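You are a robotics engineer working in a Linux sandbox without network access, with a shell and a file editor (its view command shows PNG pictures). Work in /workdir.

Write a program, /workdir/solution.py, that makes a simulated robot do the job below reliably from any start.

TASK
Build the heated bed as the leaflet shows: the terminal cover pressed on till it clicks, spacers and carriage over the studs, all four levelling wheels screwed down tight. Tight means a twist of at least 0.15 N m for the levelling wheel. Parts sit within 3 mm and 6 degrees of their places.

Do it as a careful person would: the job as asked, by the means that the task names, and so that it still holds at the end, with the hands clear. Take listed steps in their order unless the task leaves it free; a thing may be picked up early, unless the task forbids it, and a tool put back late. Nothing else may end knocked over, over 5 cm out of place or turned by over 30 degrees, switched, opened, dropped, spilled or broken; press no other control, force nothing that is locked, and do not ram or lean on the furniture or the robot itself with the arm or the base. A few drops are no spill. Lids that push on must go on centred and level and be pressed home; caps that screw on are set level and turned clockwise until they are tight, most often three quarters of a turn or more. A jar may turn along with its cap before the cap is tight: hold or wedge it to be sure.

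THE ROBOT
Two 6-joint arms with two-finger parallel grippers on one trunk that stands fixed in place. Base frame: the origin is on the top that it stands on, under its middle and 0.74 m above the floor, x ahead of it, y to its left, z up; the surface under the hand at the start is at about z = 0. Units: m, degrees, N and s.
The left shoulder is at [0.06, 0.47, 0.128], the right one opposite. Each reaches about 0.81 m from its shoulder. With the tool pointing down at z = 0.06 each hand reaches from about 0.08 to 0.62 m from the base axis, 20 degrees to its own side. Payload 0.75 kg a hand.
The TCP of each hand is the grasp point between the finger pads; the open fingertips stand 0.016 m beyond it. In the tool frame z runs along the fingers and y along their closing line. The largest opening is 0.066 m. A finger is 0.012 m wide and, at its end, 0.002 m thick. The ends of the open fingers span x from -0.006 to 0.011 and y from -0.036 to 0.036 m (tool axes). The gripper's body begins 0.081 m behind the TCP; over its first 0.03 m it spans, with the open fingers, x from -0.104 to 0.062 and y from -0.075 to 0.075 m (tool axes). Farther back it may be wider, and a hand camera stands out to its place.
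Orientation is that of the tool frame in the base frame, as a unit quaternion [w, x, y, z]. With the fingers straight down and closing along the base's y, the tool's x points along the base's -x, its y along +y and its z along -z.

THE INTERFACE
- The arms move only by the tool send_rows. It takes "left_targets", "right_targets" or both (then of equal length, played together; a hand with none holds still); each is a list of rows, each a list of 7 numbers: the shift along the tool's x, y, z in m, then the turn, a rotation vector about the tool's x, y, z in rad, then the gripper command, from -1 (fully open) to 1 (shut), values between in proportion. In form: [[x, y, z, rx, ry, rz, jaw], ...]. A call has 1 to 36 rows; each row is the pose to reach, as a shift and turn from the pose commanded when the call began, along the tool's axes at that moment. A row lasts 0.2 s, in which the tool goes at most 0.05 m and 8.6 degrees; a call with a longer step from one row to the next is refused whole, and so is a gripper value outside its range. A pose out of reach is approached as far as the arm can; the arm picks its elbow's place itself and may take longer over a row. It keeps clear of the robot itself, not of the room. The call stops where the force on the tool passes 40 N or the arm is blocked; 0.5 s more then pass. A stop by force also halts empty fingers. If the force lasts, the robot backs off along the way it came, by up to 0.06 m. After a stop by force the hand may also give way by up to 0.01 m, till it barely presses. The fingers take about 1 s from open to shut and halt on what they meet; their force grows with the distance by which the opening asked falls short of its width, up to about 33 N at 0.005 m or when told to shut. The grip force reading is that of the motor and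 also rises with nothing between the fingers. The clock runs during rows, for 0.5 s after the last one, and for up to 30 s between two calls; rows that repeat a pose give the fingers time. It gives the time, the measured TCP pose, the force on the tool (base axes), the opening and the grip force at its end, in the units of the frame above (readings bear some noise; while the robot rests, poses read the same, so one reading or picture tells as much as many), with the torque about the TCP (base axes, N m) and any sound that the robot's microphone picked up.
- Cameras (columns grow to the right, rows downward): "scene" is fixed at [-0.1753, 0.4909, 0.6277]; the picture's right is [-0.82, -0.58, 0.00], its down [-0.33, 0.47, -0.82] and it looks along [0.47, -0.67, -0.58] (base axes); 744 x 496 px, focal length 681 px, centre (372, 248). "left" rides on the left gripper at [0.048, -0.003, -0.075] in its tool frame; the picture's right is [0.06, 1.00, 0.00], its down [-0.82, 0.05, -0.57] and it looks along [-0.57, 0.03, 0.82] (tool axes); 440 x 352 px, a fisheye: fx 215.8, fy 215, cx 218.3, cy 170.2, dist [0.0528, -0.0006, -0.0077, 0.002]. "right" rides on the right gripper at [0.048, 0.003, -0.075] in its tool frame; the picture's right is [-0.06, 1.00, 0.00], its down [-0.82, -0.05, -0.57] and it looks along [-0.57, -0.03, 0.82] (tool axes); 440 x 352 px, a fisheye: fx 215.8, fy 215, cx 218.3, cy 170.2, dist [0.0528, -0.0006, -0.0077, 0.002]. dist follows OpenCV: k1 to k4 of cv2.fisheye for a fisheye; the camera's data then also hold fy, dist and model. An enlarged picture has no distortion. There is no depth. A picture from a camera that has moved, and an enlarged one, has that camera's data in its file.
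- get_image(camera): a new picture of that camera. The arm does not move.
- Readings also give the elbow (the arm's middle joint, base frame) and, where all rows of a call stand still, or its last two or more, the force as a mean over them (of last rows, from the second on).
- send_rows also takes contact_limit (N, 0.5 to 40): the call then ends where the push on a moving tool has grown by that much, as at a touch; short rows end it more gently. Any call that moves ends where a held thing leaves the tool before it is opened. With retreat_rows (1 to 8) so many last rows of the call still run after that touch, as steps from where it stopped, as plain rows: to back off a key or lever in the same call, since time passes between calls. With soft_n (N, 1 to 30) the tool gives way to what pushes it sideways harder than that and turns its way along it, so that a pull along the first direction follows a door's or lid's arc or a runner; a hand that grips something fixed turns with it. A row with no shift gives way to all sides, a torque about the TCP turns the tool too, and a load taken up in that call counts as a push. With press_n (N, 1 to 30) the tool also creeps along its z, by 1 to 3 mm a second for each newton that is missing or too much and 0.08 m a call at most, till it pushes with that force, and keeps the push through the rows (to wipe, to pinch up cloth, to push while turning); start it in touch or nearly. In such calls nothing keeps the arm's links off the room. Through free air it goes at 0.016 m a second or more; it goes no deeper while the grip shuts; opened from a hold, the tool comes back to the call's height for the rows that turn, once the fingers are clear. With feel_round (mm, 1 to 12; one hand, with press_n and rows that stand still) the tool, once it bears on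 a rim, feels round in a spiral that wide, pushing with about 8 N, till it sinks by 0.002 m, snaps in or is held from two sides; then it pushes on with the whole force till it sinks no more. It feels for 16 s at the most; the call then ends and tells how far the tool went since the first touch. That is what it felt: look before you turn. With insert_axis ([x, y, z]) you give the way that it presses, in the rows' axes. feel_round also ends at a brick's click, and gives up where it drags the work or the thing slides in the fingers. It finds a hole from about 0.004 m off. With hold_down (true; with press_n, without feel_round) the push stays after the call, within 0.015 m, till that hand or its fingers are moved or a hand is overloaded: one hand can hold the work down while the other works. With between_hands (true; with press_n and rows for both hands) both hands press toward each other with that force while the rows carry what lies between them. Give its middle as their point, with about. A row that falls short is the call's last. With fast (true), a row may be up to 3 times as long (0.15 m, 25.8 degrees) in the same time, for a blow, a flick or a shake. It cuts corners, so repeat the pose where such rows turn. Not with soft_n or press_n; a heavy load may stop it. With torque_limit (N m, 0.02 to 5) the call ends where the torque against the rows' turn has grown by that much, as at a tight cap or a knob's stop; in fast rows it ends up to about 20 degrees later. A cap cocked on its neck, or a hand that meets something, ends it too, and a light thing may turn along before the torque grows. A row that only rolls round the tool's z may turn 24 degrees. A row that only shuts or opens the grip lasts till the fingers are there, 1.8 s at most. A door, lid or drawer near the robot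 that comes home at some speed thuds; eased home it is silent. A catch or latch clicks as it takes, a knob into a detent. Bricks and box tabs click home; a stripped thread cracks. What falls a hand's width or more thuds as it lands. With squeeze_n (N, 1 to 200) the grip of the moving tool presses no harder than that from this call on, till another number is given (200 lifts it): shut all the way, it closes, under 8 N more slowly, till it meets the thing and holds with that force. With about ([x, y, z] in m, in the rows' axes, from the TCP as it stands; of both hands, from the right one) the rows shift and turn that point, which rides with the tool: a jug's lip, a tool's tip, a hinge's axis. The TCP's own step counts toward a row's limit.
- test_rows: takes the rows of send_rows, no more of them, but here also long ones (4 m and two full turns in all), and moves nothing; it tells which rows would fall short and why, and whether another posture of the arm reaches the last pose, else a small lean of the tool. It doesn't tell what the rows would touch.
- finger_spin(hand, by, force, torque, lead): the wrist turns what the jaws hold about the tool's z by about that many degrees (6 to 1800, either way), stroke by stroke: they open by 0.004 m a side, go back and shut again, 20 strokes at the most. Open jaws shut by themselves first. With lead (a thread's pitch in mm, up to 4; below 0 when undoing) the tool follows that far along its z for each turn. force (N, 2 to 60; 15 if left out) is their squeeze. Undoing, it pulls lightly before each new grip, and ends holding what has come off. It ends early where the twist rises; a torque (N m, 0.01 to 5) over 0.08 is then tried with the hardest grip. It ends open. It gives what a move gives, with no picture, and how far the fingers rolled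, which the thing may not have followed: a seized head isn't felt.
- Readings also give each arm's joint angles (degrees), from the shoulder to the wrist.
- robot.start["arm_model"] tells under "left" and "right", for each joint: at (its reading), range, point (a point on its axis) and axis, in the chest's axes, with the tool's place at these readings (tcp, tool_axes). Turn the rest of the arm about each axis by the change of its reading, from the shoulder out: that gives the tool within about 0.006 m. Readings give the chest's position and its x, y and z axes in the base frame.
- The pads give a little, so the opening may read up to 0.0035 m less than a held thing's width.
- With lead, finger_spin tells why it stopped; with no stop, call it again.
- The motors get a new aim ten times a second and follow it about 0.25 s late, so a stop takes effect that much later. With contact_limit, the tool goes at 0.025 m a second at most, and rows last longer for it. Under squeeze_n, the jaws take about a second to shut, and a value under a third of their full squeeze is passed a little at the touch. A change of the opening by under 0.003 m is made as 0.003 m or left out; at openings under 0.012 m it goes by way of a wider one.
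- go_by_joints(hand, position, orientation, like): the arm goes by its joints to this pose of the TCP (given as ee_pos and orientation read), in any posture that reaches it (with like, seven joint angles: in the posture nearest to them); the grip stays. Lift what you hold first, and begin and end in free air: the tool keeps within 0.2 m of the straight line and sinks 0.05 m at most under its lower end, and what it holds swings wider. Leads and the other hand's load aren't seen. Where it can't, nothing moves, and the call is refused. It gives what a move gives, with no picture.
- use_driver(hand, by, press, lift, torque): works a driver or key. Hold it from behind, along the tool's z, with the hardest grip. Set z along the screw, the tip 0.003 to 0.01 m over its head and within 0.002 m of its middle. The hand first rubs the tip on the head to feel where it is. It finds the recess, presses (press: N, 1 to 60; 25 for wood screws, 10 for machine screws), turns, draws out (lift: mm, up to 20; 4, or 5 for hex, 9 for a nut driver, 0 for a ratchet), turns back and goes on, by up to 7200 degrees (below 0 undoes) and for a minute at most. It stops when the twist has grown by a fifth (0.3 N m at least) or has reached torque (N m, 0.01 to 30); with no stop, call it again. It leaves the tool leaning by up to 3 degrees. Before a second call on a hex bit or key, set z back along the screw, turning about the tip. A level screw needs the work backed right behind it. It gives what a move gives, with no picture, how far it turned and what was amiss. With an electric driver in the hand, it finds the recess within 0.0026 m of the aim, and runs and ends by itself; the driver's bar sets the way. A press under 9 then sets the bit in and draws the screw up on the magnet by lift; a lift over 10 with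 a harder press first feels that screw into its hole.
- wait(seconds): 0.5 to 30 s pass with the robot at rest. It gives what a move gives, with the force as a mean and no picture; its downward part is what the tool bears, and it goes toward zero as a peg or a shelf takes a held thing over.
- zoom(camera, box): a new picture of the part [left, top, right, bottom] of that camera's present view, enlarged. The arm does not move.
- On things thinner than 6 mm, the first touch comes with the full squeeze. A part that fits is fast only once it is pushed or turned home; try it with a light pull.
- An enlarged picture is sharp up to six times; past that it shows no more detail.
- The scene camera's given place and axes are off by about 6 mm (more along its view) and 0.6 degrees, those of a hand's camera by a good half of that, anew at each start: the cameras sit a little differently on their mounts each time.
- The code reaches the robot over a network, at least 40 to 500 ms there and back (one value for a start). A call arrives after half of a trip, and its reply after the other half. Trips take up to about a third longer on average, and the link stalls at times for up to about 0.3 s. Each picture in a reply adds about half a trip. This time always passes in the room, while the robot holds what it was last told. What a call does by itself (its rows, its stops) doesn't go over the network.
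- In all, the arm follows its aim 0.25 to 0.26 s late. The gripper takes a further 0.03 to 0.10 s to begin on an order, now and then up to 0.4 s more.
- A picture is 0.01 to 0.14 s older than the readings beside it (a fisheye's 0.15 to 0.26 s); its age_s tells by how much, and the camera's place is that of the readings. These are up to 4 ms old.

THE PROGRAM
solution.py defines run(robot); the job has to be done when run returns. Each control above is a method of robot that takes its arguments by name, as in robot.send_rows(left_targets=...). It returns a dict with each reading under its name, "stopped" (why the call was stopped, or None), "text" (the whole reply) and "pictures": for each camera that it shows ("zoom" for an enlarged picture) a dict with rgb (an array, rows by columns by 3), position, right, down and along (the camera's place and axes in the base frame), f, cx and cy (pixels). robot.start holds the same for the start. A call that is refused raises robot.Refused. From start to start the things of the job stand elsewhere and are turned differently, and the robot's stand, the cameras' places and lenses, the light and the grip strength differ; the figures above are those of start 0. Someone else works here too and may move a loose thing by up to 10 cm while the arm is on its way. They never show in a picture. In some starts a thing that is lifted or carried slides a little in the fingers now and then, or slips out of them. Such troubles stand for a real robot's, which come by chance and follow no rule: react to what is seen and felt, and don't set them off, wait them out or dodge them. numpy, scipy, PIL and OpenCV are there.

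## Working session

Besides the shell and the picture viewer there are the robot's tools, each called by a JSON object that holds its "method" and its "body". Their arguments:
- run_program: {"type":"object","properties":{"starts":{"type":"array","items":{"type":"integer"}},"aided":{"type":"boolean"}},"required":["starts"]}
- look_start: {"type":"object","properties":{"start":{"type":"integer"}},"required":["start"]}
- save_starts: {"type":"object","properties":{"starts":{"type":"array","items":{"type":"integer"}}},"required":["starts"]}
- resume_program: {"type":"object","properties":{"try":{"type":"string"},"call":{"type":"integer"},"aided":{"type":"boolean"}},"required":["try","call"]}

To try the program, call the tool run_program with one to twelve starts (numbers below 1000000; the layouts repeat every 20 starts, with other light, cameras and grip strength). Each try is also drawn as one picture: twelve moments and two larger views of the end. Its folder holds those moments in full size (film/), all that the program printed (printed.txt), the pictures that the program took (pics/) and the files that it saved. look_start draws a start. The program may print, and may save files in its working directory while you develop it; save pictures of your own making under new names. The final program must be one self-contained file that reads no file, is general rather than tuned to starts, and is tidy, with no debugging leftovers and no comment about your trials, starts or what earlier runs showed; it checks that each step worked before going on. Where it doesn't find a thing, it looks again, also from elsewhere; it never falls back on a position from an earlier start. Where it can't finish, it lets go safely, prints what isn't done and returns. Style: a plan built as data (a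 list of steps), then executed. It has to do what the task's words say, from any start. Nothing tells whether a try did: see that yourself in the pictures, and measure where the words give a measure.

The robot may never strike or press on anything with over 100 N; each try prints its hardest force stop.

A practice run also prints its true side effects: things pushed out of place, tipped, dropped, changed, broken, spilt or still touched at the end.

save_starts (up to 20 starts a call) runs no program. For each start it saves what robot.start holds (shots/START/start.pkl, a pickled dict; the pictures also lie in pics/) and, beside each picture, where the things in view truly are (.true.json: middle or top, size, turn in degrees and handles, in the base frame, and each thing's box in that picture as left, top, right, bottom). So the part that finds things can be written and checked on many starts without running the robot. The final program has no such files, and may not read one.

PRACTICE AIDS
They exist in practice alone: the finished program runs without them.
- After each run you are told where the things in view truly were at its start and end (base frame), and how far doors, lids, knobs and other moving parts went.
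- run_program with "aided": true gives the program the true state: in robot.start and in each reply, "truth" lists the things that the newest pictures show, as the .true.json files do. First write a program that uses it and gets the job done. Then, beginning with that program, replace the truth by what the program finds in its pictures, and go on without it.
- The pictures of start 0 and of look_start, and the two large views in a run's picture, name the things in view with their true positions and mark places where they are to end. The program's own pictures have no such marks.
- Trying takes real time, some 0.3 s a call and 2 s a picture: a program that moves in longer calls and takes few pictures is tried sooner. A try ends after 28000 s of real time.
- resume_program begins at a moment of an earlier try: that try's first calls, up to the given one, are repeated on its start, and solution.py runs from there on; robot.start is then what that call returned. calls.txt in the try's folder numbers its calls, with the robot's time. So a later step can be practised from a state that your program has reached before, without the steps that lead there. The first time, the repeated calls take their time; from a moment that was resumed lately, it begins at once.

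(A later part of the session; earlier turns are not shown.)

```bash
cd /workdir && cat src/e_parts.py src/f_plan.py
```

```text
# --------------------------------------------------------------------------------- parts

@dataclass(eq=False)
class Kind:
    name: str
    count: int
    shape: list
    cue: object      # the measure of colour in which its edges stand out
    half: tuple      # half the size of what the fingers hold
    is_round: bool
    tipped: tuple    # the turns that lay it on a side
    grasp: tuple     # where its middle is held, in the tool's frame
    squeeze: float   # N
    steepest: float  # how far the tool may lean when it puts the part on


COVER = Kind("terminal cover", 1, COVER_SHAPE, shades, half=(9, 14, 6.5), is_round=False,
             tipped=(frame(ry=90), frame(rx=90)), grasp=(3, 0, 13), squeeze=40, steepest=24)
SPACER = Kind("spacer", 4, SPACER_SHAPE, redness, half=(8, 8, 9), is_round=True,
              tipped=(frame(ry=90),), grasp=(3, 0, 13), squeeze=12, steepest=24)
CARRIAGE = Kind("carriage", 1, CARRIAGE_SHAPE, shades, half=(22, 13.5, 7), is_round=False,
                tipped=(), grasp=(3, 0, 12), squeeze=30, steepest=30)
WHEEL = Kind("levelling wheel", 4, WHEEL_SHAPE, redness, half=(18, 18, 5.5), is_round=True,
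             tipped=(), grasp=(0, 0, 13), squeeze=40, steepest=4)


@dataclass(eq=False)
class Part:
    kind: Kind
    pose: np.ndarray

    def corners(self):
        return apply(self.pose, np.vstack(self.kind.shape))

    def surroundings(self, margin):
        """Points that enclose the part with a margin."""
        return (self.corners()[:, None] + box(margin, margin, -margin, margin)).reshape(-1, 3)

    def rested(self, ground):
        return Part(self.kind, raised(self.pose, ground - self.corners()[:, 2].min()))


def level(bed, like):
    """The bed's pose made level and of the right height, facing the same way as another."""
    about_face = 180 if bed[:3, 0] @ like[:3, 0] < 0 else 0
    return frame(*bed[:2, 3], MAT_HEIGHT, rz=heading(bed) + about_face)


def find_bed(view):
    """The bed's pose if a picture shows the whole of it; the pale terminal marks its x."""
    guesses = [guess @ frame(rz=turn) for guess in search_flat(view, MAT, MAT_HEIGHT)
               for turn in (0, 90)]
    pose, score = best_fit(view, MAT, guesses, (5, 5, 10, 3, 3, 4), 7, darkness, False)
    if score < 0.85 or not view.shows(view.project(apply(pose, MAT[0]))).all():
        return None
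    terminal = box(2, 8, 9, 9) + (46, 0, 0)
    return level(pose, max((pose, pose @ frame(rz=180)),
                           key=lambda bed: view.colours(apply(bed, terminal)).mean()))


def find_carriage(view):
    guesses = search_flat(view, CARRIAGE_SHAPE, 20)
    pose, score = best_fit(view, CARRIAGE_SHAPE, guesses, (5, 5, 5, 1, 1, 4), 6, shades)
    return [Part(CARRIAGE, pose)] if score > 0.75 else []


def coloured_blobs(view, wood):
    """The kind, the middle and the size of each green, orange or red patch, in pixels."""
    rgb = cv2.GaussianBlur(view.rgb, (0, 0), 0.7)
    red, green, blue = np.moveaxis(rgb, 2, 0)
    hue = (green - blue) / np.maximum(red - blue, 1)
    greenish = (redness(rgb) < wood - 34) & (green > 1.15 * blue) & (green > 25)
    reddish = (redness(rgb) > wood + 25) & (red > 30)
    for mask in (greenish, reddish):
        opened = cv2.morphologyEx(np.uint8(mask & (view.hidden == 0)), cv2.MORPH_OPEN,
                                  np.ones((3, 3), np.uint8))
        count, labels, stats, middles = cv2.connectedComponentsWithStats(opened)
        for label in sorted(range(1, count), key=lambda n: -stats[n, cv2.CC_STAT_AREA]):
            is_orange = np.median(hue[labels == label]) > 0.27
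            kind = COVER if mask is greenish else SPACER if is_orange else WHEEL
            yield kind, middles[label], stats[label, cv2.CC_STAT_AREA]


def find_coloured_parts(view, bed):
    """The covers, spacers and wheels below a camera, each with whether it shows whole."""
    board = apply(bed, np.mgrid[-110:110:8, -260:260:8, -3:-2].reshape(3, -1).T)
    colours = view.colours(board[view.shows(view.project(board))])
    wood = np.median(redness(colours[colours[:, 0] >= np.median(colours[:, 0])]))
    for kind, pixel, area in coloured_blobs(view, wood):
        point = view.on_plane(pixel, MAT_HEIGHT)
        if point is None:
            continue
        x, y, _ = apply(inv(bed), point)
        ground = MAT_HEIGHT + BOARD[:, 2].max() if (abs(np.r_[x, y]) < BOARD[-1, :2]).all() else 0
        point = view.on_plane(pixel, ground + 1.2 * kind.half[2])
        size = area / view.scale(point) ** 2 / (np.pi * kind.half[0] * kind.half[1])
        if (0.4 < size < 5 and point[0] > 70 and x < 150 and abs(y) < 350
                and view.overlooks(point[None])):
            yield Part(kind, frame(*point)), size > 0.75


def identify(view, part):
    """The exact pose of a part that lies about there, whichever way up; None if there is none."""
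    kind = part.kind
    if kind is CARRIAGE:
        guesses = [part.pose, *search_flat(view, kind.shape, 20)]
    else:
        guesses = [frame(*part.pose[:3, 3], rz=yaw) @ turn
                   for turn in (np.eye(4), *kind.tipped) for yaw in range(0, 180, 20)]
    fits = [fit(view, kind.shape, guess, (5, 5, 4, 0.7, 0.7, 20), 4, kind.cue) for guess in guesses]
    pose, score = max(fits, key=itemgetter(1))
    if score < 0.9:
        leaning = best_fit(view, kind.shape, [flat for flat, _ in fits], (5, 5, 4, 25, 25, 25), 3,
                           kind.cue)
        if leaning[1] > score + 0.1:
            pose, score = leaning
    return pose if score > 0.6 else None


def hollow_down(view, pose):
    """A cover's pose with z toward its closed top, from the broad face that a picture shows."""
    if apply(inv(pose), view.camera[:3, 3])[2] < 0:
        pose = pose @ frame(ry=180)
    steps = np.linspace(-1, 1, 15)
    square = np.array([(u, v, 1) for s in steps for u, v in ((s, 1), (s, -1), (1, s), (-1, s))])
    rim, inside = (shades(view.colours(apply(pose, square * size), blur=1.5))
                   for size in ((8.1, 13.1, 6.5), (5, 10, 6.5)))
    is_hollow = np.median(abs(rim - inside)[:, 1]) > 6
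    return pose @ frame(ry=180) if is_hollow else pose


# ------------------------------------------------------------------------------ planning

FINGER_ROOM = 14.0   # how much wider than a part the fingers open
DETOUR_COST = 16.0   # of putting a part down on the way, against the costs of awkward grips
LEANS = (0, -10, 10, -20, 20, -28, 28, -35, 35)


@cache
def hand_points(width):
    """Points on the fingers, both open and shut on a part, and under the gripper and its camera."""
    shares = np.linspace(0, 1, 14)[:, None, None] ** 1.6
    corners = FINGER_TIP + shares * (FINGER_ROOT - FINGER_TIP)
    finger = np.vstack([(1 - s) * corners[:, :2] + s * corners[:, 2:]
                        for s in np.linspace(0, 1, 5)]).reshape(-1, 3)
    pair = [(finger + (0, gap / 2, 0)) * (1, side, 1)
            for gap in (width, width + FINGER_ROOM) for side in (-1, 1)]
    body = np.mgrid[-104:62:18j, -75:75:16j, -81:-81:1j].reshape(3, -1).T
    camera = np.mgrid[50:70:3j, -24:24:6j, -60:-60:1j].reshape(3, -1).T
    return np.vstack([*pair, body, camera])


class Terrain:
    """The heights of the things on the table, on a grid of 1 mm."""

    CORNER, SIZE = np.array([-100, -600]), np.array([900, 1200])

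    def __init__(self, bed, parts):
        self.bed = bed
        solids = ([apply(bed, piece) for piece in FIXTURE]
                  + [apply(part.pose, piece) for part in parts for piece in part.kind.shape])
        heights = np.zeros(self.SIZE, np.float32)
        for solid in sorted(solids, key=lambda points: points[:, 2].max()):
            cv2.fillConvexPoly(heights, cv2.convexHull(self.cells(solid)[:, ::-1].copy()),
                               solid[:, 2].max())
        self.grown = {margin: cv2.dilate(heights, cv2.getStructuringElement(
            cv2.MORPH_ELLIPSE, (2 * margin + 1,) * 2)) for margin in (0, 1, 4, 8)}

    def cells(self, points):
        return np.int32(np.clip(np.round(points[..., :2] - self.CORNER), 0, self.SIZE - 1))

    def height(self, points, margin=0):
        cells = self.cells(points)
        return self.grown[margin][cells[..., 0], cells[..., 1]]

    def headroom(self, points, margin=1):
        return (points[:, 2] - self.height(points, margin)).min()

    def risk(self, hand):
        """How close the hand comes to things, to the leaflet and to what is beside the board."""
        if self.headroom(hand) < -1:
            return np.inf
        x, y, z = apply(inv(self.bed), hand).T
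        leaflet = max(0, (x - 145 - 0.5 * (z + MAT_HEIGHT)).max())
        beside = max(0, np.minimum(abs(y) - 320, 130 - z).max())
        close = sum(cost for margin, cost in ((1, 5), (4, 2), (8, 1))
                    if self.headroom(hand, margin) < 1)
        return close + leaflet / 4 + beside / 20

    def free_spots(self, radius):
        """Level places, in the middle of the table and round the bed, where a part has room."""
        spots = np.mgrid[130:440:12, -200:200:12].reshape(2, -1).T
        level = np.uint8(cv2.morphologyEx(self.grown[0], cv2.MORPH_GRADIENT, np.ones((3, 3))) == 0)
        room = cv2.distanceTransform(level, cv2.DIST_L2, 5)[tuple(self.cells(spots).T)] - radius
        ground = self.height(spots)
        usable = (room > 6) & (ground < MAT_HEIGHT - 1)
        return np.c_[spots, ground][usable], room[usable]


@dataclass
class Grip:
    arm: Arm
    closing: np.ndarray   # the fingers' closing line in the part's frame
    lean: float           # the tool's lean about that line
    cost: float = 0.0

    def width(self, kind):
        return 2 * (kind.half[0] if kind.is_round else abs(self.closing) @ kind.half)

    def tool(self, part, terrain):
        """The tool's pose, lifted as far as the fingertips need; and that lift."""
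        closing = part.pose[:3, :3] @ self.closing
        down = np.array([0, 0, -1]) + closing[2] * closing
        pose = from_axes(part.pose[:3, 3], [np.cross(closing, down), closing, down])
        pose = pose @ frame(ry=self.lean) @ inv(frame(*part.kind.grasp))
        floating = np.clip(terrain.headroom(part.corners(), 0), -3, 3)
        hand = apply(pose, hand_points(self.width(part.kind)))
        lift = max(0, 2.2 + floating - terrain.headroom(hand))
        return raised(pose, lift), lift


def above(part, tool, width):
    """The tool's pose raised until the fingertips just clear the part's top."""
    tips = apply(tool, hand_points(width))[:, 2].min()
    return raised(tool, part.corners()[:, 2].max() + 4 - tips)


def closing_lines(part):
    axis = part.pose[:3, 2]
    if not part.kind.is_round:
        lines = [sign * line for line in np.eye(3)[:2] for sign in (1, -1)]
        return [line for line in lines if abs(part.pose[2, :3] @ line) < 0.4]
    if abs(axis[2]) > 0.97:
        return [frame(rz=yaw)[:3, 0] for yaw in range(0, 360, 15)]
    across = np.cross(axis, (0, 0, 1)) @ part.pose[:3, :3]
    return [sign * across / norm(across) for sign in (1, -1)]


def possible_grips(arms, part, terrain):
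    """The ways to take a part, best first, each with where it puts the part in the hand."""
    grips = []
    above_middle = part.corners()[:, 2].max() - part.pose[2, 3]
    for closing, lean in product(closing_lines(part), LEANS):
        grip = Grip(None, closing, lean)
        tool, lift = grip.tool(part, terrain)
        if lift > above_middle:
            continue
        cost = terrain.risk(apply(tool, hand_points(grip.width(part.kind)))) + lift / 2 + abs(lean) / 12
        for arm in arms:
            grips.append((Grip(arm, closing, lean, cost + arm.strain(tool)),
                          right_way_up(part.kind, inv(tool) @ part.pose)))
    return sorted((g for g in grips if g[0].cost < np.inf), key=lambda g: g[0].cost)


def right_way_up(kind, held):
    """A spacer is the same either way up: take the end toward the hand as its top."""
    return held @ frame(rx=180) if kind is SPACER and held[2, 2] > 0 else held


def best_seating(arm, step, held, width, terrain):
    """The cost of putting a held part on its seat, and the seat as turned for that."""
    options = [(np.inf, None)]
    lean = 180 - tilt(held)
    if lean < step.kind.steepest:
        for yaw in range(0, 360, 15 if step.kind.is_round else 180):
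            seat = frame(*step.seat, rz=yaw)
            tool = terrain.bed @ seat @ inv(held)
            cost = arm.strain(tool, step.entry + 15) + lean / 12
            if cost < np.inf:
                in_view = apply(tool, (30, 0, 0))[:2] - terrain.bed[:2, 3]
                options.append((cost + terrain.risk(apply(tool, hand_points(width)))
                                + norm(in_view) / 20, seat))
    return min(options, key=itemgetter(0))


def best_setting(arm, finisher, kind, held, width, terrain):
    """The cost and the tool's pose for putting a held part down as upright as can be,
    within easy reach of the arm that is to fit it."""
    radius = norm(np.vstack(kind.shape)[:, :2], axis=1).max()
    spots, room = terrain.free_spots(radius)
    stretch = [np.maximum(0, norm((spots - a.shoulder)[:, :2], axis=1) - 520) for a in (arm, finisher)]
    costs = np.maximum(0, 45 - room) / 6 + stretch[0] / 25 + stretch[1] / 10
    upright = np.degrees(np.arctan2(held[0, 2], -held[2, 2]))
    leans = {float(np.clip(upright, -limit, limit)) for limit in (35, 28, 20)}
    options = [(np.inf, None)]
    for index, yaw, lean in product(np.argsort(costs)[:12:2], range(0, 360, 30), leans):
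        part = Part(kind, frame(*spots[index], rz=yaw) @ DOWN @ frame(ry=lean) @ held)
        part.pose[:2, 3] = spots[index, :2]
        tool = part.rested(spots[index, 2]).pose @ inv(held)
        cost = costs[index] + arm.strain(tool) + tilt(part.pose) / 2
        if cost < min(options, key=itemgetter(0))[0]:
            options.append((cost + terrain.risk(apply(tool, hand_points(width))), tool))
    return min(options, key=itemgetter(0))


def plan_grip(arms, finisher, part, step, terrain):
    """The best way to take a part, and whether it can go straight to its seat from there."""
    grips = possible_grips(arms, part, terrain)
    least, best = DETOUR_COST, None
    for grip, held in grips:
        if grip.cost < least - 1:
            cost = grip.cost + best_seating(grip.arm, step, held, grip.width(part.kind), terrain)[0]
            least, best = min((least, best), (cost, grip), key=itemgetter(0))
    if best:
        return best, True
    least = np.inf
    for grip, held in sorted(grips, key=lambda g: g[0].cost + max(0, 145 - tilt(g[1])) / 2)[:8]:
        cost = grip.cost + best_setting(grip.arm, finisher, part.kind, held,
                                        grip.width(part.kind), terrain)[0]
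        least, best = min((least, best), (cost, grip), key=itemgetter(0))
    if best is None:
        raise Setback(f"there is no room to take the {part.kind.name}")
    return best, False
```

```bash
cd /workdir && cat src/g_workplace.py
```

```text
# ----------------------------------------------------------------------------- workplace

# Places (x, y toward the arm's own side) and turns of the hand from which to search the table.
OVERVIEWS = (((370, 135, 0), (210, 135, 0)),
             ((400, 270, -50), (260, 30, 60), (200, 280, 40)),
             ((380, 60, 100), (150, 130, -70), (330, 300, 70)))


@dataclass
class Hold:
    """A part in a hand."""
    arm: Arm
    kind: Kind
    pose: np.ndarray   # in the tool's frame
    width: float
    seat: np.ndarray = None   # where it is to go, in the bed's frame

    def seated(self, bed):
        """The tool's pose with the part on its seat; for a wheel it stands along the stud."""
        held = self.pose
        if self.kind is WHEEL:
            held = frame(*held[:3, 3], rz=heading(held)) @ frame(rx=180)
        return bed @ self.seat @ inv(held)


class Workplace:
    """What is known of the bed and the parts, and the ways to look at them."""

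    def __init__(self, robot):
        self.arms = [Arm(robot, "right"), Arm(robot, "left")]
        self.bed = None
        self.loose = []    # parts, in the base frame
        self.fitted = []   # parts, in the bed's frame
        self.hold = None

    def use(self, arm):
        """Clear the way for an arm."""
        for other in self.arms:
            if other is not arm:
                other.park()
        return arm

    def nearest_arm(self, point):
        return min(self.arms, key=lambda arm: norm(arm.shoulder - point))

    def built(self, bed):
        return [Part(part.kind, bed @ part.pose) for part in self.fitted]

    def terrain(self, without=None):
        return Terrain(self.bed, self.built(self.bed) + [p for p in self.loose if p is not without])

    def overviews(self, arm, places):
        for x, y, yaw in places:
            self.use(arm).travel(frame(x, y * arm.sign, 250, rz=yaw * arm.sign) @ DOWN, OPEN_GAP)
            yield arm.look()

    def prepare(self):
        """Find the cameras' mounts, the bed, the arms' errors and the loose parts."""
        for arm in self.arms:
            if not arm.calibrated:
                self.use(arm).find_mount()
                if self.bed is None:
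                    self.search_bed(arm)
                self.calibrate(arm)
                self.survey(arm, OVERVIEWS[0])

    def search_bed(self, arm):
        for view in self.overviews(arm, chain(*OVERVIEWS)):
            self.bed = find_bed(view)
            if self.bed is not None:
                return
        raise Setback("the bed is nowhere to be seen")

    def calibrate(self, arm):
        """Find how far the arm's readings are off, from how it sees the bed from several sides."""
        seen = []
        for yaw in (0, 70, -70, 35, -35, 100, -100):
            viewpoint = arm.viewpoint(self.bed[:3, 3], 215, yaw, 12)
            if viewpoint is None or len(seen) == 3:
                continue
            self.use(arm).travel(viewpoint)
            view = arm.look(apply(self.bed, box(95, 100, 0, 0)))
            guesses = [level(guess, self.bed) for guess in search_flat(view, MAT, MAT_HEIGHT)]
            pose, score = best_fit(view, MAT, [self.bed, *guesses], (8, 8, 10, 3, 3, 4), 7,
                                   darkness, False)
            if score > 0.82:
                seen.append((arm.read_pose(), inv(arm.pose()) @ pose))
                self.adjust(arm, seen)
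        if len(seen) < 2:
            raise Setback(f"the {arm.side} camera does not show the bed")
        arm.calibrated = True

    def adjust(self, arm, seen):
        """Choose the arm's errors, and with the first arm the bed's place, to fit what was seen."""
        start, freedom = self.bed, 30.0 if arm is self.arms[0] else 0.01

        def misfit(values):
            arm.error = values[:9] * ERROR_SPREAD
            self.bed = nudged(start, freedom * np.r_[values[9:11], 0, 0, 0, values[11]])
            misses = [difference(arm.to_true(read) @ bed, self.bed) for read, bed in seen]
            return np.r_[np.ravel(np.divide(misses, (0.5, 0.5, 0.5, 0.2, 0.2, 0.2))), values]

        misfit(least_squares(misfit, np.zeros(12), diff_step=1e-4).x)

    def survey(self, arm, places):
        """Look over the table for the loose parts, and see that the bed is still in its place."""
        for view in self.overviews(arm, places):
            bed = find_bed(view)
            if bed is not None and distance(bed, self.bed) > 25:
                self.bed = level(bed, self.bed)
            if not any(part.kind is CARRIAGE for part in self.loose + self.fitted):
                self.loose += find_carriage(view)
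            self.scan(view)

    def scan(self, view):
        """Bring the list of the small loose parts up to date with a picture."""
        for part in self.built(self.bed):
            view.hide(part.kind.shape, part.pose, 0.03 * view.camera[2, 3])
        self.loose = [part for part in self.loose if part.kind is CARRIAGE
                      or not view.overlooks(part.surroundings(3)[::5])]
        new = []
        for part, whole in find_coloured_parts(view, self.bed):
            same = [other for other in self.loose + new if other.kind is part.kind
                    and distance(other.pose, part.pose) < 1.5 * part.kind.half[1] + 4]
            if not same or whole and not set(same) & set(new):
                self.loose = [other for other in self.loose if other not in same]
                new.append(part)
        wanted = [kind for kind in (COVER, SPACER, WHEEL)
                  if sum(part.kind is kind for part in self.fitted) < kind.count]
        self.loose += [part for part in new if part.kind in wanted]

    def choose(self, kind, arm):
        """A loose part of a kind: one that lies on the bed, else the nearest to an arm."""
        for places in ((), *OVERVIEWS):
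            for looker in self.arms:
                self.survey(looker, places)
            parts = [part for part in self.loose if part.kind is kind]
            if parts:
                return min(parts, key=lambda part: (distance(part.pose, self.bed) > 75,
                                                    norm(part.pose[:3, 3] - arm.shoulder)))
        raise Setback(f"no loose {kind.name} is to be seen")

    def approach(self, part):
        """Bring a camera over a part; give that arm, and the part as it is found from there."""
        kind = part.kind
        for _ in range(3):
            middle = part.pose[:3, 3]
            arm = min(self.arms, key=lambda a: norm(a.shoulder - middle) + 0.2 * abs(a.aim[1, 3]))
            viewpoint = arm.viewpoint(middle, 210 if kind is CARRIAGE else 165)
            if viewpoint is None:
                self.loose.remove(part)
                raise Setback(f"a {kind.name} lies out of reach")
            self.use(arm).travel(viewpoint, OPEN_GAP)
            self.scan(arm.look())
            shift, part = min(((distance(p.pose, part.pose), p) for p in self.loose
                               if p.kind is kind), key=itemgetter(0), default=(np.inf, None))
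            if shift < 15:
                return arm, part
            if shift > 130:
                break
        self.loose = []
        raise Setback(f"the {kind.name} has been moved")

    def inspect(self, part):
        """Look at a part from close by; give it with its exact pose."""
        arm, part = self.approach(part)
        view = arm.look(part.surroundings(14))
        pose = identify(view, part)
        if pose is None or any(other.kind is part.kind and distance(other.pose, pose) < 12
                               for other in self.built(self.bed)):
            self.loose.remove(part)
            raise Setback(f"what looked like a loose {part.kind.name} is none")
        part.pose = pose
        if part.kind is COVER:
            part.pose = (hollow_down(view, pose) if abs(pose[2, 2]) > 0.6
                         else self.see_tipped_cover(arm, part))
        return part

    def see_tipped_cover(self, arm, part):
        """The pose of a cover that lies on a side, from a look at one of its broad faces."""
        middle, axis = part.pose[:3, 3], part.pose[:3, 2]
        viewpoints = [arm.viewpoint(middle, 160, yaw, 42) for yaw in range(-120, 121, 20)]
        viewpoints = [pose for pose in viewpoints if pose is not None]
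        viewpoints.sort(key=lambda pose: -abs(axis @ (apply(pose, arm.mount[:3, 3]) - middle)))
        for viewpoint in viewpoints[:3]:
            arm.travel(viewpoint)
            view = arm.look(part.surroundings(14))
            guesses = [nudged(part.pose, (x, y, 0, 0, 0, 0))
                       for x, y in product((0, -5, 5), repeat=2)]
            pose, score = best_fit(view, COVER_SHAPE, guesses, (5, 5, 4, 3, 3, 4), 3, shades)
            if score > 0.75:
                return part.pose @ inv(pose) @ hollow_down(view, pose)
        raise Setback("the cover's open side can't be made out")

    def see_bed(self, arm, bed, parts):
        """The bed's exact pose as an arm sees it from where it is, past these parts on it."""
        view = arm.look(apply(bed, box(66, 73, 0, 0)))
        if self.hold:
            view.hide(self.hold.kind.shape, arm.pose() @ self.hold.pose, 2)
        hand = view.hidden
        for searches in ((8, 4), (3,)):
            view.hidden = hand.copy()
            for part in parts:
                view.hide(part.kind.shape, bed @ part.pose, 2)
            bed, score = max((fit(view, MAT, bed, (3, 3, 1.5, 0.4, 0.4, 1), search, darkness, False)
                              for search in searches), key=itemgetter(1))
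        if score < 0.7:
            self.loose = []
            raise Setback("the bed's rim is not where it was expected")
        return bed

    def see_held(self):
        """Measure how the part sits in the fingers."""
        hold, kind = self.hold, self.hold.kind
        if not -5 < hold.arm.gap() - hold.width < 3:
            raise Setback(f"the fingers don't hold the {kind.name} as they should")
        view = hold.arm.look(Part(kind, hold.pose).surroundings(6), np.eye(4))
        spin, spins = (10, (0, 15)) if kind is WHEEL else (2, (0,))
        pose, score = fit(view, kind.shape, hold.pose, (2, 1, 2, 1, 3, spin), 2.5, kind.cue)
        if score < 0.8:
            guesses = [nudged(hold.pose, (0, 0, slide, 0, pitch, yaw))
                       for slide, pitch, yaw in product((0, 4), (0, -12, 12), spins)]
            other = best_fit(view, kind.shape, guesses, (4, 1, 4, 2, 12, spin), 5, kind.cue)
            if other[1] > score + 0.05:
                pose, score = other
        if score < 0.5:
            raise Setback(f"the {kind.name} can't be made out in the fingers")
        hold.pose = pose
```

```bash
cd /workdir && cat src/h_job.py
```

```text
# ------------------------------------------------------------------------------- the job

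ATTEMPTS = 10
PRESS_FORCE = 33.0   # N
TWIST = 0.28         # N m, beyond the wrist's own friction
STROKE = 160.0       # how far the wrist rolls either way from its middle
PITCH = 0.8          # of the studs' thread


class Job(Workplace):
    """The handling of the parts."""

    def __init__(self, robot):
        super().__init__(robot)
        self.placed = None    # the hold in which the present step's part was last put on
        self.clicked = False

    def carry_out(self, step):
        """Do a step, trying again after setbacks; tell whether it is done."""
        self.placed = None
        for _ in range(ATTEMPTS):
            try:
                self.prepare()
                self.empty_hand(step)
                self.fit_part(step)
                return True
            except Setback as setback:
                print(f"{step.name}: {setback}")
        return False

    def fit_part(self, step):
        """Go on with the part that already sits on the seat, or else fetch one."""
        part = self.see_seat(step)[0] if self.placed else None
        if part:
            arm = self.placed.arm
            tool = arm.pose()
            tool[:3, 3] += part.pose[:3, 3] - apply(tool, part.kind.grasp)
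            self.close_on(arm, part, tool, self.placed.width)
        else:
            self.fetch(step)
            self.put_on(step)
        try:
            step.fasten(self)
        finally:
            self.let_go()
        part, height = self.see_seat(step)
        if part is None or height > 2.8:
            raise Setback(f"the {step.kind.name} is not down on its seat")
        self.fitted.append(Part(step.kind, frame(*step.seat)))

    def see_seat(self, step):
        """The part that sits on a step's seat and how far above it, if there is one."""
        arm, kind = self.use(self.placed.arm), step.kind
        for turn in (0, 25):
            seat = self.placed.seat @ frame(rz=turn if kind.is_round else 0)
            arm.travel(raised(self.bed @ seat @ inv(self.placed.pose), 40 + turn),
                       self.placed.width + FINGER_ROOM)
            seat = self.see_bed(arm, self.bed, [*self.fitted, Part(kind, seat)]) @ seat
            view = arm.look(Part(kind, seat).surroundings(9))
            guesses = [seat @ frame(z=height, rz=yaw) for height in (0, 4)
                       for yaw in ((0, 10, 20) if kind is WHEEL else (0,))]
            slack = (0.7, 0.7, 3, 1, 1, 10 if kind is WHEEL else 1)
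            pose, score = best_fit(view, kind.shape, guesses, slack, 2.5, kind.cue)
            if score > 0.55 and distance(pose, seat) < 3:
                return Part(kind, pose), pose[2, 3] - seat[2, 3]
        self.placed, self.loose = None, []
        return None, None

    # ---- taking and leaving

    def fetch(self, step):
        """Get a part into a hand so that it can go on its seat, by way of the table if need be."""
        finisher = self.nearest_arm(apply(self.bed, step.seat))
        part = self.choose(step.kind, finisher)
        for _ in range(5):
            part = self.inspect(part)
            grip, direct = plan_grip(self.arms, finisher, part, step, self.terrain(without=part))
            self.pick_up(part, grip)
            if direct:
                return
            part = self.set_down(finisher)
        raise Setback(f"the {step.kind.name} won't stand up")

    def pick_up(self, part, grip):
        arm, kind, width = self.use(grip.arm), part.kind, grip.width(part.kind)
        terrain = self.terrain(without=part)
        hover = above(part, grip.tool(part, terrain)[0], width)
        arm.travel(raised(hover, 35), width + FINGER_ROOM)
        arm.settle(raised(hover, 10))
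        view = arm.look(part.surroundings(10))
        pose, score = max((fit(view, kind.shape, part.pose, (4, 4, 2, 0.7, 0.7, 3), search, kind.cue)
                           for search in (3, 7)), key=itemgetter(1))
        if score < 0.6:
            raise Setback(f"the {kind.name} has been moved")
        part.pose = pose
        self.close_on(arm, part, grip.tool(part, terrain)[0], width)
        self.loose.remove(part)
        arm.rise(22)
        self.see_held()

    def close_on(self, arm, part, tool, width):
        """Come down over a part and shut the fingers on it."""
        arm.settle(above(part, tool, width), 0.7 if part.kind is WHEEL else 1.2)
        if arm.lower(tool[2, 3]) > 4.5:
            raise Setback("the fingers have landed on something")
        held = right_way_up(part.kind, inv(arm.pose()) @ part.pose)
        held[1, 3] = 0
        self.hold = Hold(arm, part.kind, held, width)
        arm.set_gap(0, squeeze_n=part.kind.squeeze)

    def let_go(self):
        if self.hold:
            hold, self.hold = self.hold, None
            hold.arm.set_gap(hold.width + FINGER_ROOM)
            hold.arm.rise(35)

    def set_down(self, finisher):
        hold, arm = self.hold, self.hold.arm
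        _, tool = best_setting(arm, finisher, hold.kind, hold.pose, hold.width, self.terrain())
        if tool is None:
            raise Setback(f"there is no room to put the {hold.kind.name} down")
        arm.travel(raised(tool, 40))
        arm.settle(raised(tool, 16))
        arm.lower(tool[2, 3] - 2)
        self.loose.append(Part(hold.kind, tool @ hold.pose))
        self.let_go()
        return self.loose[-1]

    def empty_hand(self, step):
        """Put down what a setback has left in the fingers; if it is gone, forget the table."""
        if self.hold:
            self.hold.arm.rise(10)
            if self.hold.arm.gap() > 4:
                self.set_down(self.nearest_arm(apply(self.bed, step.seat)))
            else:
                self.let_go()
                self.loose = []

    def withdraw(self, step):
        """Leave the hands empty and clear of the work."""
        with suppress(Setback):
            self.empty_hand(step)
        for action in (self.let_go, *(arm.park for arm in self.arms)):
            with suppress(Setback):
                action()

    # ---- putting on and fastening

    def line_up(self, step):
        """Bring the held part exactly over its seat; give the tool's pose with it put on."""
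        hold, arm, bed = self.hold, self.hold.arm, self.bed
        _, hold.seat = best_seating(arm, step, hold.pose, hold.width, self.terrain())
        if hold.seat is None:
            raise Setback(f"the {hold.kind.name} sits badly in the fingers")
        arm.travel(raised(hold.seated(bed), step.entry + 35))
        arm.settle(raised(hold.seated(bed), step.entry + 15))
        for attempt in range(5):
            self.see_held()
            if 180 - tilt(hold.pose) > hold.kind.steepest + 3:
                raise Setback(f"the {hold.kind.name} has tilted in the fingers")
            if attempt < 2:
                bed = self.see_bed(arm, bed, self.fitted)
            miss = difference(raised(bed @ hold.seat, step.entry + 3.5), arm.pose() @ hold.pose)
            if attempt and max(norm(miss[:2]), 0 if hold.kind.is_round else abs(miss[5])) < 0.7:
                break
            arm.settle(raised(hold.seated(bed), step.entry + 3.5), 0.55)
        return raised(hold.seated(bed), step.rest)

    def put_on(self, step):
        """Lower the held part over its studs or the terminal until it rests."""
        arm = self.hold.arm
        for _ in range(3):
            resting = self.line_up(step)[2, 3]
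            self.placed, self.clicked = self.hold, False
            if all(arm.slide_down(resting + height)
                   for height in sorted({max(step.entry - step.rest - 9, -2.5), -2.5})[::-1]):
                return
            arm.rise(step.entry + 10)
        raise Setback(f"the {step.kind.name} keeps catching")

    def leave_loose(self):
        """A spacer or the carriage only has to lie on what is under it."""

    def press_home(self):
        """Press the cover till it clicks: in the grip, or else with the shut fingertips."""
        arm = self.hold.arm
        self.clicked = self.clicked or arm.press(PRESS_FORCE)
        if not self.clicked:
            tool = arm.pose()
            tool[:3, 3] += apply(tool @ self.hold.pose, (0, 0, 6.5)) - apply(tool, (4, 0, 16))
            self.let_go()
            arm.set_gap(4)
            arm.settle(raised(tool, 10), 1.5)
            arm.lower(tool[2, 3])
            self.clicked = arm.press(PRESS_FORCE)
            arm.rise(25)
        if not self.clicked:
            raise Setback("the cover has not clicked")

    def tighten(self):
        """Run the wheel down stroke by stroke, then turn it gently until the twist is enough."""
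        hold, arm = self.hold, self.hold.arm
        arm.roll(STROKE, 10, torque_limit=0.2)
        frictions = []
        for _ in range(9):
            arm.set_gap(hold.width + 9)
            arm.roll(-STROKE, 23)
            frictions.append(-arm.torque())
            arm.set_gap(0, squeeze_n=WHEEL.squeeze)
            if arm.roll(STROKE, 10, lead=PITCH, torque_limit=0.2):
                continue
            wanted, twists = TWIST + max(np.mean(frictions), 0), [0]
            for angle in np.arange(arm.joints(arm.aim)[5] + 4, STROKE, 4)[:18]:
                arm.roll(angle, 2)
                twists.append(arm.torque())
                if abs(arm.gap() - hold.width) > 4:
                    raise Setback("the fingers have slipped off the wheel")
                if np.mean(twists[-2:]) > wanted:
                    return
        raise Setback("the wheel does not get tight")


# ------------------------------------------------------------------------------ the plan

@dataclass
class Step:
    name: str
    kind: Kind
    seat: tuple     # where the part's middle ends, in the bed's frame
    entry: float    # how far above that it first meets its studs or the terminal
    rest: float     # how far above that it rests until it is fastened
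    fasten: object


PLAN = [
    Step("press the terminal cover on", COVER, (46, 0, 6.5), 9, 0.5, Job.press_home),
    *(Step(f"put a spacer over stud {number}", SPACER, (x, y, 9), STUD_HEIGHT, 0, Job.leave_loose)
      for number, (x, y) in enumerate(STUDS, 1)),
    Step("put the carriage over the studs", CARRIAGE, (0, 0, 28), 13, 0, Job.leave_loose),
    *(Step(f"screw a wheel down on stud {number}", WHEEL, (x, y, 26.5), 10, 3.3, Job.tighten)
      for number, (x, y) in enumerate(STUDS, 1)),
]


def run(robot):
    job = Job(robot)
    done = list(takewhile(job.carry_out, PLAN))
    job.withdraw(PLAN[min(len(done), len(PLAN) - 1)])
    for step in PLAN[len(done):]:
        print(f"Not done: {step.name}")
    if len(done) == len(PLAN):
        print("The bed is built.")
```

```bash
cd /workdir && cat src/a_geom.py src/b_shapes.py src/c_vision.py; cat dev/wrap.py; cat dev/lg.sh dev/sm.sh; cat solution.py
```

```text
"""Build the heated bed: terminal cover, four spacers, carriage, four levelling wheels.

Everything is measured with the hand cameras, by fitting the outlines of known shapes to
the edges in a picture.  Lengths are in mm and angles in degrees; a pose is a 4x4 matrix.
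"""
from contextlib import suppress
from dataclasses import dataclass
from functools import cache
from itertools import chain, product, takewhile
from operator import itemgetter

import cv2
import numpy as np
from numpy.linalg import inv, norm
from scipy.ndimage import gaussian_filter1d
from scipy.optimize import least_squares
from scipy.spatial.transform import Rotation


class Setback(Exception):
    """An attempt failed in a way that another attempt may put right."""


# ------------------------------------------------------------------------------ geometry

def frame(x=0.0, y=0.0, z=0.0, rx=0.0, ry=0.0, rz=0.0):
    """The pose with this position and rotation vector."""
    pose = np.eye(4)
    pose[:3, :3] = cv2.Rodrigues(np.radians([rx, ry, rz]))[0]
    pose[:3, 3] = x, y, z
    return pose


def unframe(pose):
    return np.r_[pose[:3, 3], Rotation.from_matrix(pose[:3, :3]).as_rotvec(degrees=True)]


def from_axes(position, axes):
    """The pose at a position whose x, y and z are nearest to the three given axes."""
    u, _, vt = np.linalg.svd(np.transpose(axes))
    pose = frame(*position)
    pose[:3, :3] = u @ vt
    return pose


def apply(pose, points):
    return np.asarray(points) @ pose[:3, :3].T + pose[:3, 3]


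def raised(pose, height):
    return frame(z=height) @ pose


def nudged(pose, change):
    """The pose shifted and turned about its own origin, along the outer axes."""
    result = frame(0, 0, 0, *change[3:]) @ pose
    result[:3, 3] = pose[:3, 3] + change[:3]
    return result


def difference(pose, other):
    """The change that nudges other onto pose."""
    return np.r_[pose[:3, 3] - other[:3, 3], unframe(pose @ inv(other))[3:]]


def tilt(pose):
    return np.degrees(np.arccos(np.clip(pose[2, 2], -1, 1)))


def heading(pose):
    return np.degrees(np.arctan2(pose[1, 0], pose[0, 0]))


def distance(pose, other):
    """How far apart two poses are as seen from above."""
    return norm(pose[:2, 3] - other[:2, 3])


def prism(outline, bottom, top):
    return np.array([(x, y, z) for z in (bottom, top) for x, y in outline], float)


def box(half_x, half_y, bottom, top):
    return prism(list(product((-half_x, half_x), (-half_y, half_y))), bottom, top)


def disc(radius, bottom, top, x=0.0, y=0.0):
    angles = np.radians(np.arange(0, 360, 10))
    return prism(np.c_[x + radius * np.cos(angles), y + radius * np.sin(angles)], bottom, top)


def turned(points, angle):
    return apply(frame(rz=angle), points)


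# -------------------------------------------------------------------------------- shapes
# A shape is a list of convex pieces, or of a box's faces.  The bed's origin is the middle of
# its dark mat, with x toward the terminal; a part's is the middle of what the fingers hold.

MAT_HEIGHT = 13.0
MAT = [box(56, 63, 0, 0)]
STUDS = [(40, -48), (-40, -48), (40, 48), (-40, 48)]
STUD_HEIGHT = 31.0
BOARD = box(125, 270, -MAT_HEIGHT, -3)
FIXTURE = [BOARD, box(58, 65, -3, 0), box(5.5, 10.5, 0, 9) + (46, 0, 0),
           *(box(14, 14, -3, 2) + (1.28 * x, 1.21 * y, 0) for x, y in STUDS),
           *(disc(2.5, 0, STUD_HEIGHT, x, y) for x, y in STUDS)]

COVER_BOX = box(9, 14, -6.5, 6.5)
COVER_SHAPE = [COVER_BOX[side * COVER_BOX[:, axis] > 0] for axis in range(3) for side in (1, -1)]
SPACER_SHAPE = [np.r_[disc(7.6, -9, 9), disc(8, -8.6, 8.6)]]
LOBES = [(sx * x, sy * y) for x, y in ((18, 1.2), (15.1, 4.05)) for sx in (-1, 1) for sy in (-1, 1)]
LOBE_PAIR = np.r_[prism(LOBES, -5, 5), prism(0.972 * np.array(LOBES), -5.5, 5.5)]
WHEEL_SHAPE = [turned(LOBE_PAIR, angle) for angle in range(0, 180, 30)]
CARRIAGE_SHAPE = ([box(25.6, 27.8, -10, -7), box(22, 13.5, -7, 4), box(17, 13.5, -7, 7)]
                  + [turned(box(60, 6.2, -10, -7), angle) for angle in (50.2, -50.2)]
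                  + [disc(9.25, -10, -7, x, y) for x, y in STUDS])


FINGER_TIP = np.array([(x, y, 16) for x in (-0.9, 8.9) for y in (-0.15, 1.6)])
FINGER_ROOT = np.array([(x, y, -62) for x in (-28.8, 25.3) for y in (7.6, 34.5)])


def fingers(gap):
    """The two fingers in the tool's frame."""
    finger = np.r_[FINGER_TIP, FINGER_ROOT] + (0, gap / 2, 0)
    return [finger, finger * (1, -1, 1)]


# -------------------------------------------------------------------------------- vision

def redness(rgb):
    return 100 * np.log((rgb[..., 0] + 10) / (rgb[..., 1] + 10))


def shades(rgb):
    return 40 * np.log(rgb + 20)


def darkness(rgb):
    return -rgb.min(axis=2)


class View:
    """A picture with the pose of its camera, and a mask of what stands in the way."""

    def __init__(self, picture, camera):
        self.rgb = picture["rgb"].astype(np.float32)
        self.camera = camera
        self.focal = np.array([picture["f"], picture.get("fy", picture["f"])])
        self.centre = np.array([picture["cx"], picture["cy"]]) - 0.5
        self.lens = picture.get("dist")
        self.hidden = np.zeros(self.rgb.shape[:2], np.uint8)

    def spread(self, angle):
        """How far from the picture's centre, in focal lengths, a ray at this angle lands."""
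        if self.lens is None:
            return np.tan(np.minimum(angle, 1.5))
        return angle * np.polyval([*self.lens[::-1], 1], np.minimum(angle, 1.5) ** 2)

    def project(self, points):
        local = (points - self.camera[:3, 3]) @ self.camera[:3, :3]
        radius = np.hypot(local[..., :1], local[..., 1:2]) + 1e-9
        spread = self.spread(np.arctan2(radius, local[..., 2:]))
        return local[..., :2] / radius * spread * self.focal + self.centre

    def on_plane(self, pixel, height):
        """The point at this height that a pixel shows; None for one near the horizon."""
        offset = (pixel - self.centre) / self.focal
        angles = np.linspace(0, 1.5, 500)
        angle = np.interp(norm(offset), self.spread(angles), angles)
        ray = self.camera[:3, :3] @ np.r_[offset / (norm(offset) + 1e-9) * np.sin(angle),
                                          np.cos(angle)]
        if ray[2] > -0.3:
            return None
        return self.camera[:3, 3] + ray * (height - self.camera[2, 3]) / ray[2]

    def scale(self, point):
        """Pixels per mm at a point."""
        return self.focal[0] / norm(point - self.camera[:3, 3])

    def silhouette(self, shape, pose):
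        mask = np.zeros_like(self.hidden)
        for piece in shape:
            hull = cv2.convexHull(np.int32(self.project(apply(pose, piece)) * 4))
            cv2.fillConvexPoly(mask, hull, 255, shift=2)
        return mask

    def hide(self, shape, pose, margin=1.0):
        size = 2 * int(margin * self.scale(pose[:3, 3]) + 1) + 1
        self.hidden |= cv2.dilate(self.silhouette(shape, pose), np.ones((size, size), np.uint8))

    def shows(self, pixels):
        return sample(255 - self.hidden, pixels[None], cv2.BORDER_CONSTANT)[0] == 255

    def colours(self, points, blur=0.3):
        return sample(cv2.GaussianBlur(self.rgb, (0, 0), blur), self.project(points)[None])[0]

    def overlooks(self, points):
        """Whether the points lie in sight and well below the camera."""
        across = norm((points - self.camera[:3, 3])[:, :2], axis=1)
        return across.max() < 0.9 * self.camera[2, 3] and self.shows(self.project(points)).all()

    def outline(self, shape, pose, spacing=4.0):
        """The visible points of a shape's outline: in its frame, as pixels, and their normals."""
        faceted = len(shape[0]) == 4
        if faceted:
            eye = apply(inv(pose), self.camera[:3, 3])
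            shape = [face for face in shape if (0.6 * eye - face[0]) @ face.mean(axis=0) > 0]
        points, normals = [], []
        for piece in shape:
            pixels = self.project(apply(pose, piece))
            hull = cv2.convexHull(np.float32(pixels), returnPoints=False)[:, 0]
            hull = np.r_[hull, hull[0]]
            sides = np.diff(pixels[hull], axis=0)
            ends = np.r_[0, np.cumsum(norm(sides, axis=1))]
            marks = np.linspace(0, ends[-1], int(min(ends[-1] / spacing, 400)) + 3)[1:-1]
            side = np.searchsorted(ends, marks) - 1
            points.append(np.transpose([np.interp(marks, ends, c) for c in piece[hull].T]))
            normals.append(sides[side, ::-1] * (1, -1) / np.diff(ends)[side, None])
        points, normals = np.vstack(points), np.vstack(normals)
        pixels = self.project(apply(pose, points))
        keep = self.shows(pixels - 2 * normals) & self.shows(pixels + 2 * normals)
        if not faceted:
            keep &= sample(self.silhouette(shape, pose), (pixels + 2 * normals)[None])[0] < 128
        return points[keep], pixels[keep], normals[keep]


def sample(image, pixels, border=cv2.BORDER_REPLICATE):
    return cv2.remap(image, np.float32(pixels), None, cv2.INTER_LINEAR, borderMode=border)


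def find_edges(image, pixels, normals, width):
    """The offset and the strength of the likeliest edge along each normal.

    In one channel an edge is a fall from inside to outside; in colour it is any change.
    """
    step = max(0.5, width / 20)
    count = int(1.5 * width / step) + 4
    offsets = np.arange(-count, count + 1) * step
    across = pixels[:, None] + normals[:, None] * offsets[:, None]
    along = (normals[:, ::-1] * (1, -1))[:, None]
    profile = sum(sample(image, across + along * k) for k in (-1.5, 0, 1.5)) / 3
    slope = gaussian_filter1d(profile, 1.5, axis=1, order=1) / step
    slope = norm(slope, axis=2) if slope.ndim == 3 else -slope
    before, here, after = slope[:, :-2], slope[:, 1:-1], slope[:, 2:]
    merit = here * (here >= before) * (here > after) * np.exp(-(offsets[1:-1] / width) ** 2)
    best = np.arange(len(pixels)), merit.argmax(axis=1)
    before, here, after = before[best], here[best], after[best]
    fine = np.clip((before - after) / np.minimum(before - 2 * here + after, -1e-6) / 2, -1, 1)
    return offsets[1:-1][best[1]] + step * fine, here * (merit[best] > 0)


def fit(view, shape, guess, slack, search, cue, sharpen=True):
    """Fit a shape's outline to a picture; give its pose and the share of it that lies on edges.

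    slack is the guess's uncertainty (six values, as for nudged) and search the distance
    within which edges are sought at first.  The cue is high inside the shape.  To sharpen,
    the last rounds use the plain colours, whose edges are the most exact.
    """
    scale = view.scale(guess[:3, 3])
    cued = cue(view.rgb)
    widths = np.geomspace(max(search * scale, 3), 3, 7)
    rounds = [(cued, width) for width in widths] + [(view.rgb if sharpen else cued, 2.0)] * 2
    prior = np.diag(np.power(slack, -2.0))
    change = np.zeros(6)
    for image, width in rounds:
        points, pixels, normals = view.outline(shape, nudged(guess, change))
        if len(points) < 25:
            return guess, 0.0
        offsets, strength = find_edges(image, pixels, normals, width)
        trust = np.clip(strength / max(np.percentile(strength, 60), 1.5), 0, 1)

        def misses(trial):
            moved = view.project(apply(nudged(guess, trial), points)) - pixels
            return (moved * normals).sum(axis=1) - offsets

        miss = misses(change)
        slopes = np.transpose([misses(change + 0.01 * axis) - miss for axis in np.eye(6)]) / 0.01
        for _ in range(5):
            weight = trust / (1 + (3 * miss / width) ** 2) ** 2 * 400 / len(points) / width ** 2
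            normal_matrix = slopes.T @ (slopes * weight[:, None]) + prior
            step = -np.linalg.solve(normal_matrix, slopes.T @ (weight * miss) + prior @ change)
            change, miss = change + step, miss + slopes @ step
    pose = nudged(guess, change)
    offsets, strength = find_edges(cued, pixels, normals, 5.0)
    return pose, np.mean((abs(offsets) < 1.5 + 0.1 * scale) & (strength > 1.5))


def best_fit(view, shape, guesses, *settings):
    return max((fit(view, shape, guess, *settings) for guess in guesses), key=itemgetter(1))


def edge_directions(image):
    """The direction of the edge at each pixel, as a doubled angle that ignores its sign."""
    gx, gy = (np.atleast_3d(cv2.Sobel(image, cv2.CV_32F, *order)) for order in ((1, 0), (0, 1)))
    field = np.dstack([(gx ** 2 - gy ** 2).sum(axis=2), (2 * gx * gy).sum(axis=2)])
    field /= (gx ** 2 + gy ** 2).sum(axis=2, keepdims=True) + 3
    return cv2.GaussianBlur(field, (0, 0), 1)


def search_flat(view, shape, height):
    """The likeliest poses of a large flat shape, found in the picture as seen from above."""
    cell, reach = 2, 40
    grid = np.moveaxis(np.mgrid[0:620:cell, -420:420:cell], 0, 2)
    top = np.full(grid.shape[:2], height + shape[0][:, 2].max())
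    pixels = view.project(np.dstack([grid, top]))
    field = edge_directions(np.log(sample(view.rgb, pixels) + 20))
    field *= sample(255 - view.hidden, pixels, cv2.BORDER_CONSTANT)[..., None] == 255
    found = []
    for yaw in range(0, 180, 4):
        stencil = np.zeros((2 * reach + 1,) * 2, np.float32)
        for piece in shape:
            corners = np.int32(8 * (turned(piece, yaw)[:, [1, 0]] / cell + reach))
            cv2.fillConvexPoly(stencil, cv2.convexHull(corners), 4, shift=3)
        match = cv2.matchTemplate(field, edge_directions(stencil), cv2.TM_CCORR)
        row, column = np.unravel_index(match.argmax(), match.shape)
        found.append((match.max(), frame(*grid[row + reach, column + reach], height, rz=yaw)))
    return [pose for _, pose in sorted(found, key=itemgetter(0))[-3:]]


"""dev wrapper: logs calls, pictures and fits"""
import sys,pickle,time,numpy as np,cv2
sys.path.insert(0,'/workdir/dev')
import sol, dbg
from sol import *
class Rec:
    def __init__(s,robot):
        s._r=robot; s.start=robot.start; s.Refused=robot.Refused; s.n=0; s.f=open('log.txt','w'); s.truth=None; s.flush=lambda:None
    def log(s,*a): print(*a,file=s.f,flush=True)
    def checkpoint(s,J):
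        for a in J.arms: a.robot=None
        os.makedirs('ck',exist_ok=True); pickle.dump(J,open(f'ck/{s.n}.pkl','wb')); s.log('checkpoint',s.n)
        for a in J.arms: a.robot=s
    def __getattr__(s,name):
        fn=getattr(s._r,name)
        def g(**kw):
            s.flush(); r=fn(**kw); s.n+=1
            if 'truth' in r: s.truth=r['truth']
            o=' '.join(k[0].upper()+str(len(v)) if k.endswith('targets') else f'{k}={v}' for k,v in kw.items())
            h='left' if 'left_targets' in kw or kw.get('hand')=='left' else 'right'
            if h+'_ee_pos' in r and name not in('zoom','get_image'):
                extra=[l for l in r['text'].split('\n') if not l.startswith(('clock','left_','right_','chest','right joints','left joints'))]
                s.log(f"#{s.n} t={r['clock']:.0f}",name,o,(np.array(r[h+'_ee_pos'])*1e3).round(1),'F',np.array(r[h+'_wrist_force']),'Tz',r[h+'_torque'][2],'gap',round(r[h+'_finger_gap']*1e3,1),r[h+'_gripper_force'],*extra)
            else: s.log(f'#{s.n}',name,o)
            return r
        return g

import os,traceback,functools
NAMES={id(MAT):'mat',id(COVER_SHAPE):'cover',id(SPACER_SHAPE):'spacer',id(WHEEL_SHAPE):'wheel',id(CARRIAGE_SHAPE):'carriage'}
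def instrument(R):
    os.makedirs('fits',exist_ok=True); real=sol.fit; cur={}
    def flush():
        if cur:
            v=cur['view']; b=max(cur['res'],key=lambda r:r[0][1]); (T,sc),shape,guess=b[0],b[1],b[2]
            R.log(f"   fit#{cur['n']}",NAMES.get(id(shape),'fingers'),f"n={len(cur['res'])} score={sc:.2f}",unframe(T)[:3].round(1),'d',difference(T,guess).round(1),'tilt',round(tilt(T),1))
            cv2.imwrite(f"fits/{cur['n']:04d}_{NAMES.get(id(shape),'f')}.png",dbg.draw(v,[(shape,guess,(255,0,0)),(shape,T,(0,255,0))],f"#{cur['n']} {sc:.2f}",1.3))
            rgb=v.rgb; v.rgb=rgb.astype(np.uint8)
            pickle.dump((v,[(r[0],NAMES.get(id(r[1]),r[1]),r[2],[getattr(x,'__name__',x) for x in r[3]]) for r in cur['res']]),open(f"fits/{cur['n']:04d}.pkl",'wb')); v.rgb=rgb
            cur.clear()
    def fit(view,shape,guess,*a,**k):
        if cur and (cur['view'] is not view or len(cur['res'][0][1])!=len(shape)): flush()
        r=real(view,shape,guess,*a,**k)
        cur.setdefault('view',view); cur.setdefault('n',R.n); cur.setdefault('res',[]).append((r,shape,guess,a)); return r
    sol.fit=fit; R.flush=flush
    def trace(cls,name,show=None):
        f=getattr(cls,name)
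        @functools.wraps(f)
        def g(self,*a,**k):
            if name not in('settle','lower','see_held','see_bed','survey','close_on','press'): flush(); R.log('>',name,*[getattr(getattr(x,'kind',x),'name',getattr(x,'side','')) for x in a if not isinstance(x,np.ndarray)])
            n=R.n
            try: r=f(self,*a,**k)
            except Setback as e: flush(); raise
            flush()
            if show and (name!='survey' or R.n>n): R.log('  =',name,*show(self,r,a,R.n-n))
            return r
        setattr(cls,name,g)
    for n in('inspect','pick_up','set_down','line_up','see_bed','let_go','see_tipped_cover','tighten','press_home','close_on'): trace(Job,n)
    trace(Job,'see_held',lambda s,r,a,n:(s.hold.pose[:3,3].round(1),'axis',s.hold.pose[:3,2].round(2),'gap',round(s.hold.arm.gap(),1)))
    trace(Job,'see_seat',lambda s,r,a,n:(r[1] and round(r[1],1),))
    trace(Job,'calibrate',lambda s,r,a,n:(a[0].error,unframe(s.bed)))
    trace(Job,'survey',lambda s,r,a,n:[(p.kind.name.split()[-1][:2],*p.pose[:2,3].round().astype(int).tolist()) for p in s.loose] if n else '')
    trace(Arm,'settle',lambda s,r,a,n:(n,difference(s.pose(),a[0]).round(1)))
    trace(Arm,'lower',lambda s,r,a,n:(round(r,1),'F',s.force()))
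    trace(Arm,'press',lambda s,r,a,n:(r,n))
    trace(Arm,'wiggle')
    pg=sol.plan_grip
    def plan_grip(*a):
        t=time.time(); r=pg(*a); R.log('  = plan',r[0].arm.side,'lean',r[0].lean,'cost',round(r[0].cost,1),'direct',r[1],'closing',(a[2].pose[:3,:3]@r[0].closing).round(2),f'{time.time()-t:.1f}s'); return r
    sol.plan_grip=plan_grip
    co=Job.carry_out
    def carry_out(self,step):
        flush(); R.checkpoint(self); R.log('=====',step.name); return co(self,step)
    Job.carry_out=carry_out
    def pr(*a): flush(); R.log('** SAY',*a); print(*a)
    sol.print=pr

def main(robot,ck=None,first=0):
    R=Rec(robot); instrument(R)
    if ck:
        R.n=int(os.path.basename(ck)[:-4]); J=restore(R,'/workdir/runs/'+ck); sol.PLAN=PLAN[len(J.fitted):]; sol.Job=lambda r:J
    try: sol.run(R)
    except Exception: R.flush(); R.log(traceback.format_exc()); print('CRASH',traceback.format_exc()[-600:])
    R.flush()

def restore(R,path):
    J=pickle.load(open(path,'rb')); K={k.name:k for k in(COVER,SPACER,CARRIAGE,WHEEL)}
    for p in J.loose+J.fitted+[h for h in(J.hold,J.placed) if h]: p.kind=K[p.kind.name]
    for a in J.arms: a.robot=R
    return J
#!/bin/bash
# usage: lg.sh run [from-pattern]  : compact log
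grep -v '^#' /workdir/runs/$1/log.txt | sed -n "/${2:-inspect}/,\$p" | grep -v '^ *File\|^ *[~^]*$' | sed 's/  */ /g; s/\[ /[/g; s/np.float64//g' | cut -c1-${3:-150}
#!/bin/bash
# summary of runs with a prefix
for d in /workdir/runs/$1*; do echo "$(basename $d): t=$(grep -o '^#[0-9]* t=[0-9]*' $d/log.txt | tail -1) steps=$(grep -c '^=====' $d/log.txt) relays=$(grep -c '^> set_down' $d/log.txt) wiggles=$(grep -c '^> wiggle' $d/log.txt)"; grep -n '^\*\* SAY\|Error\|stopped\|heard' $d/log.txt | grep -v 'Not done\|heard: snap$\|torque\|twist' | sed 's/ send_rows.*gap/ gap/; s/; the commanded.*//' | cut -c1-170 | head -${2:-12}; done
import sys; sys.path.insert(0,'/workdir/dev')
from wrap import main
def run(robot): main(robot)
```

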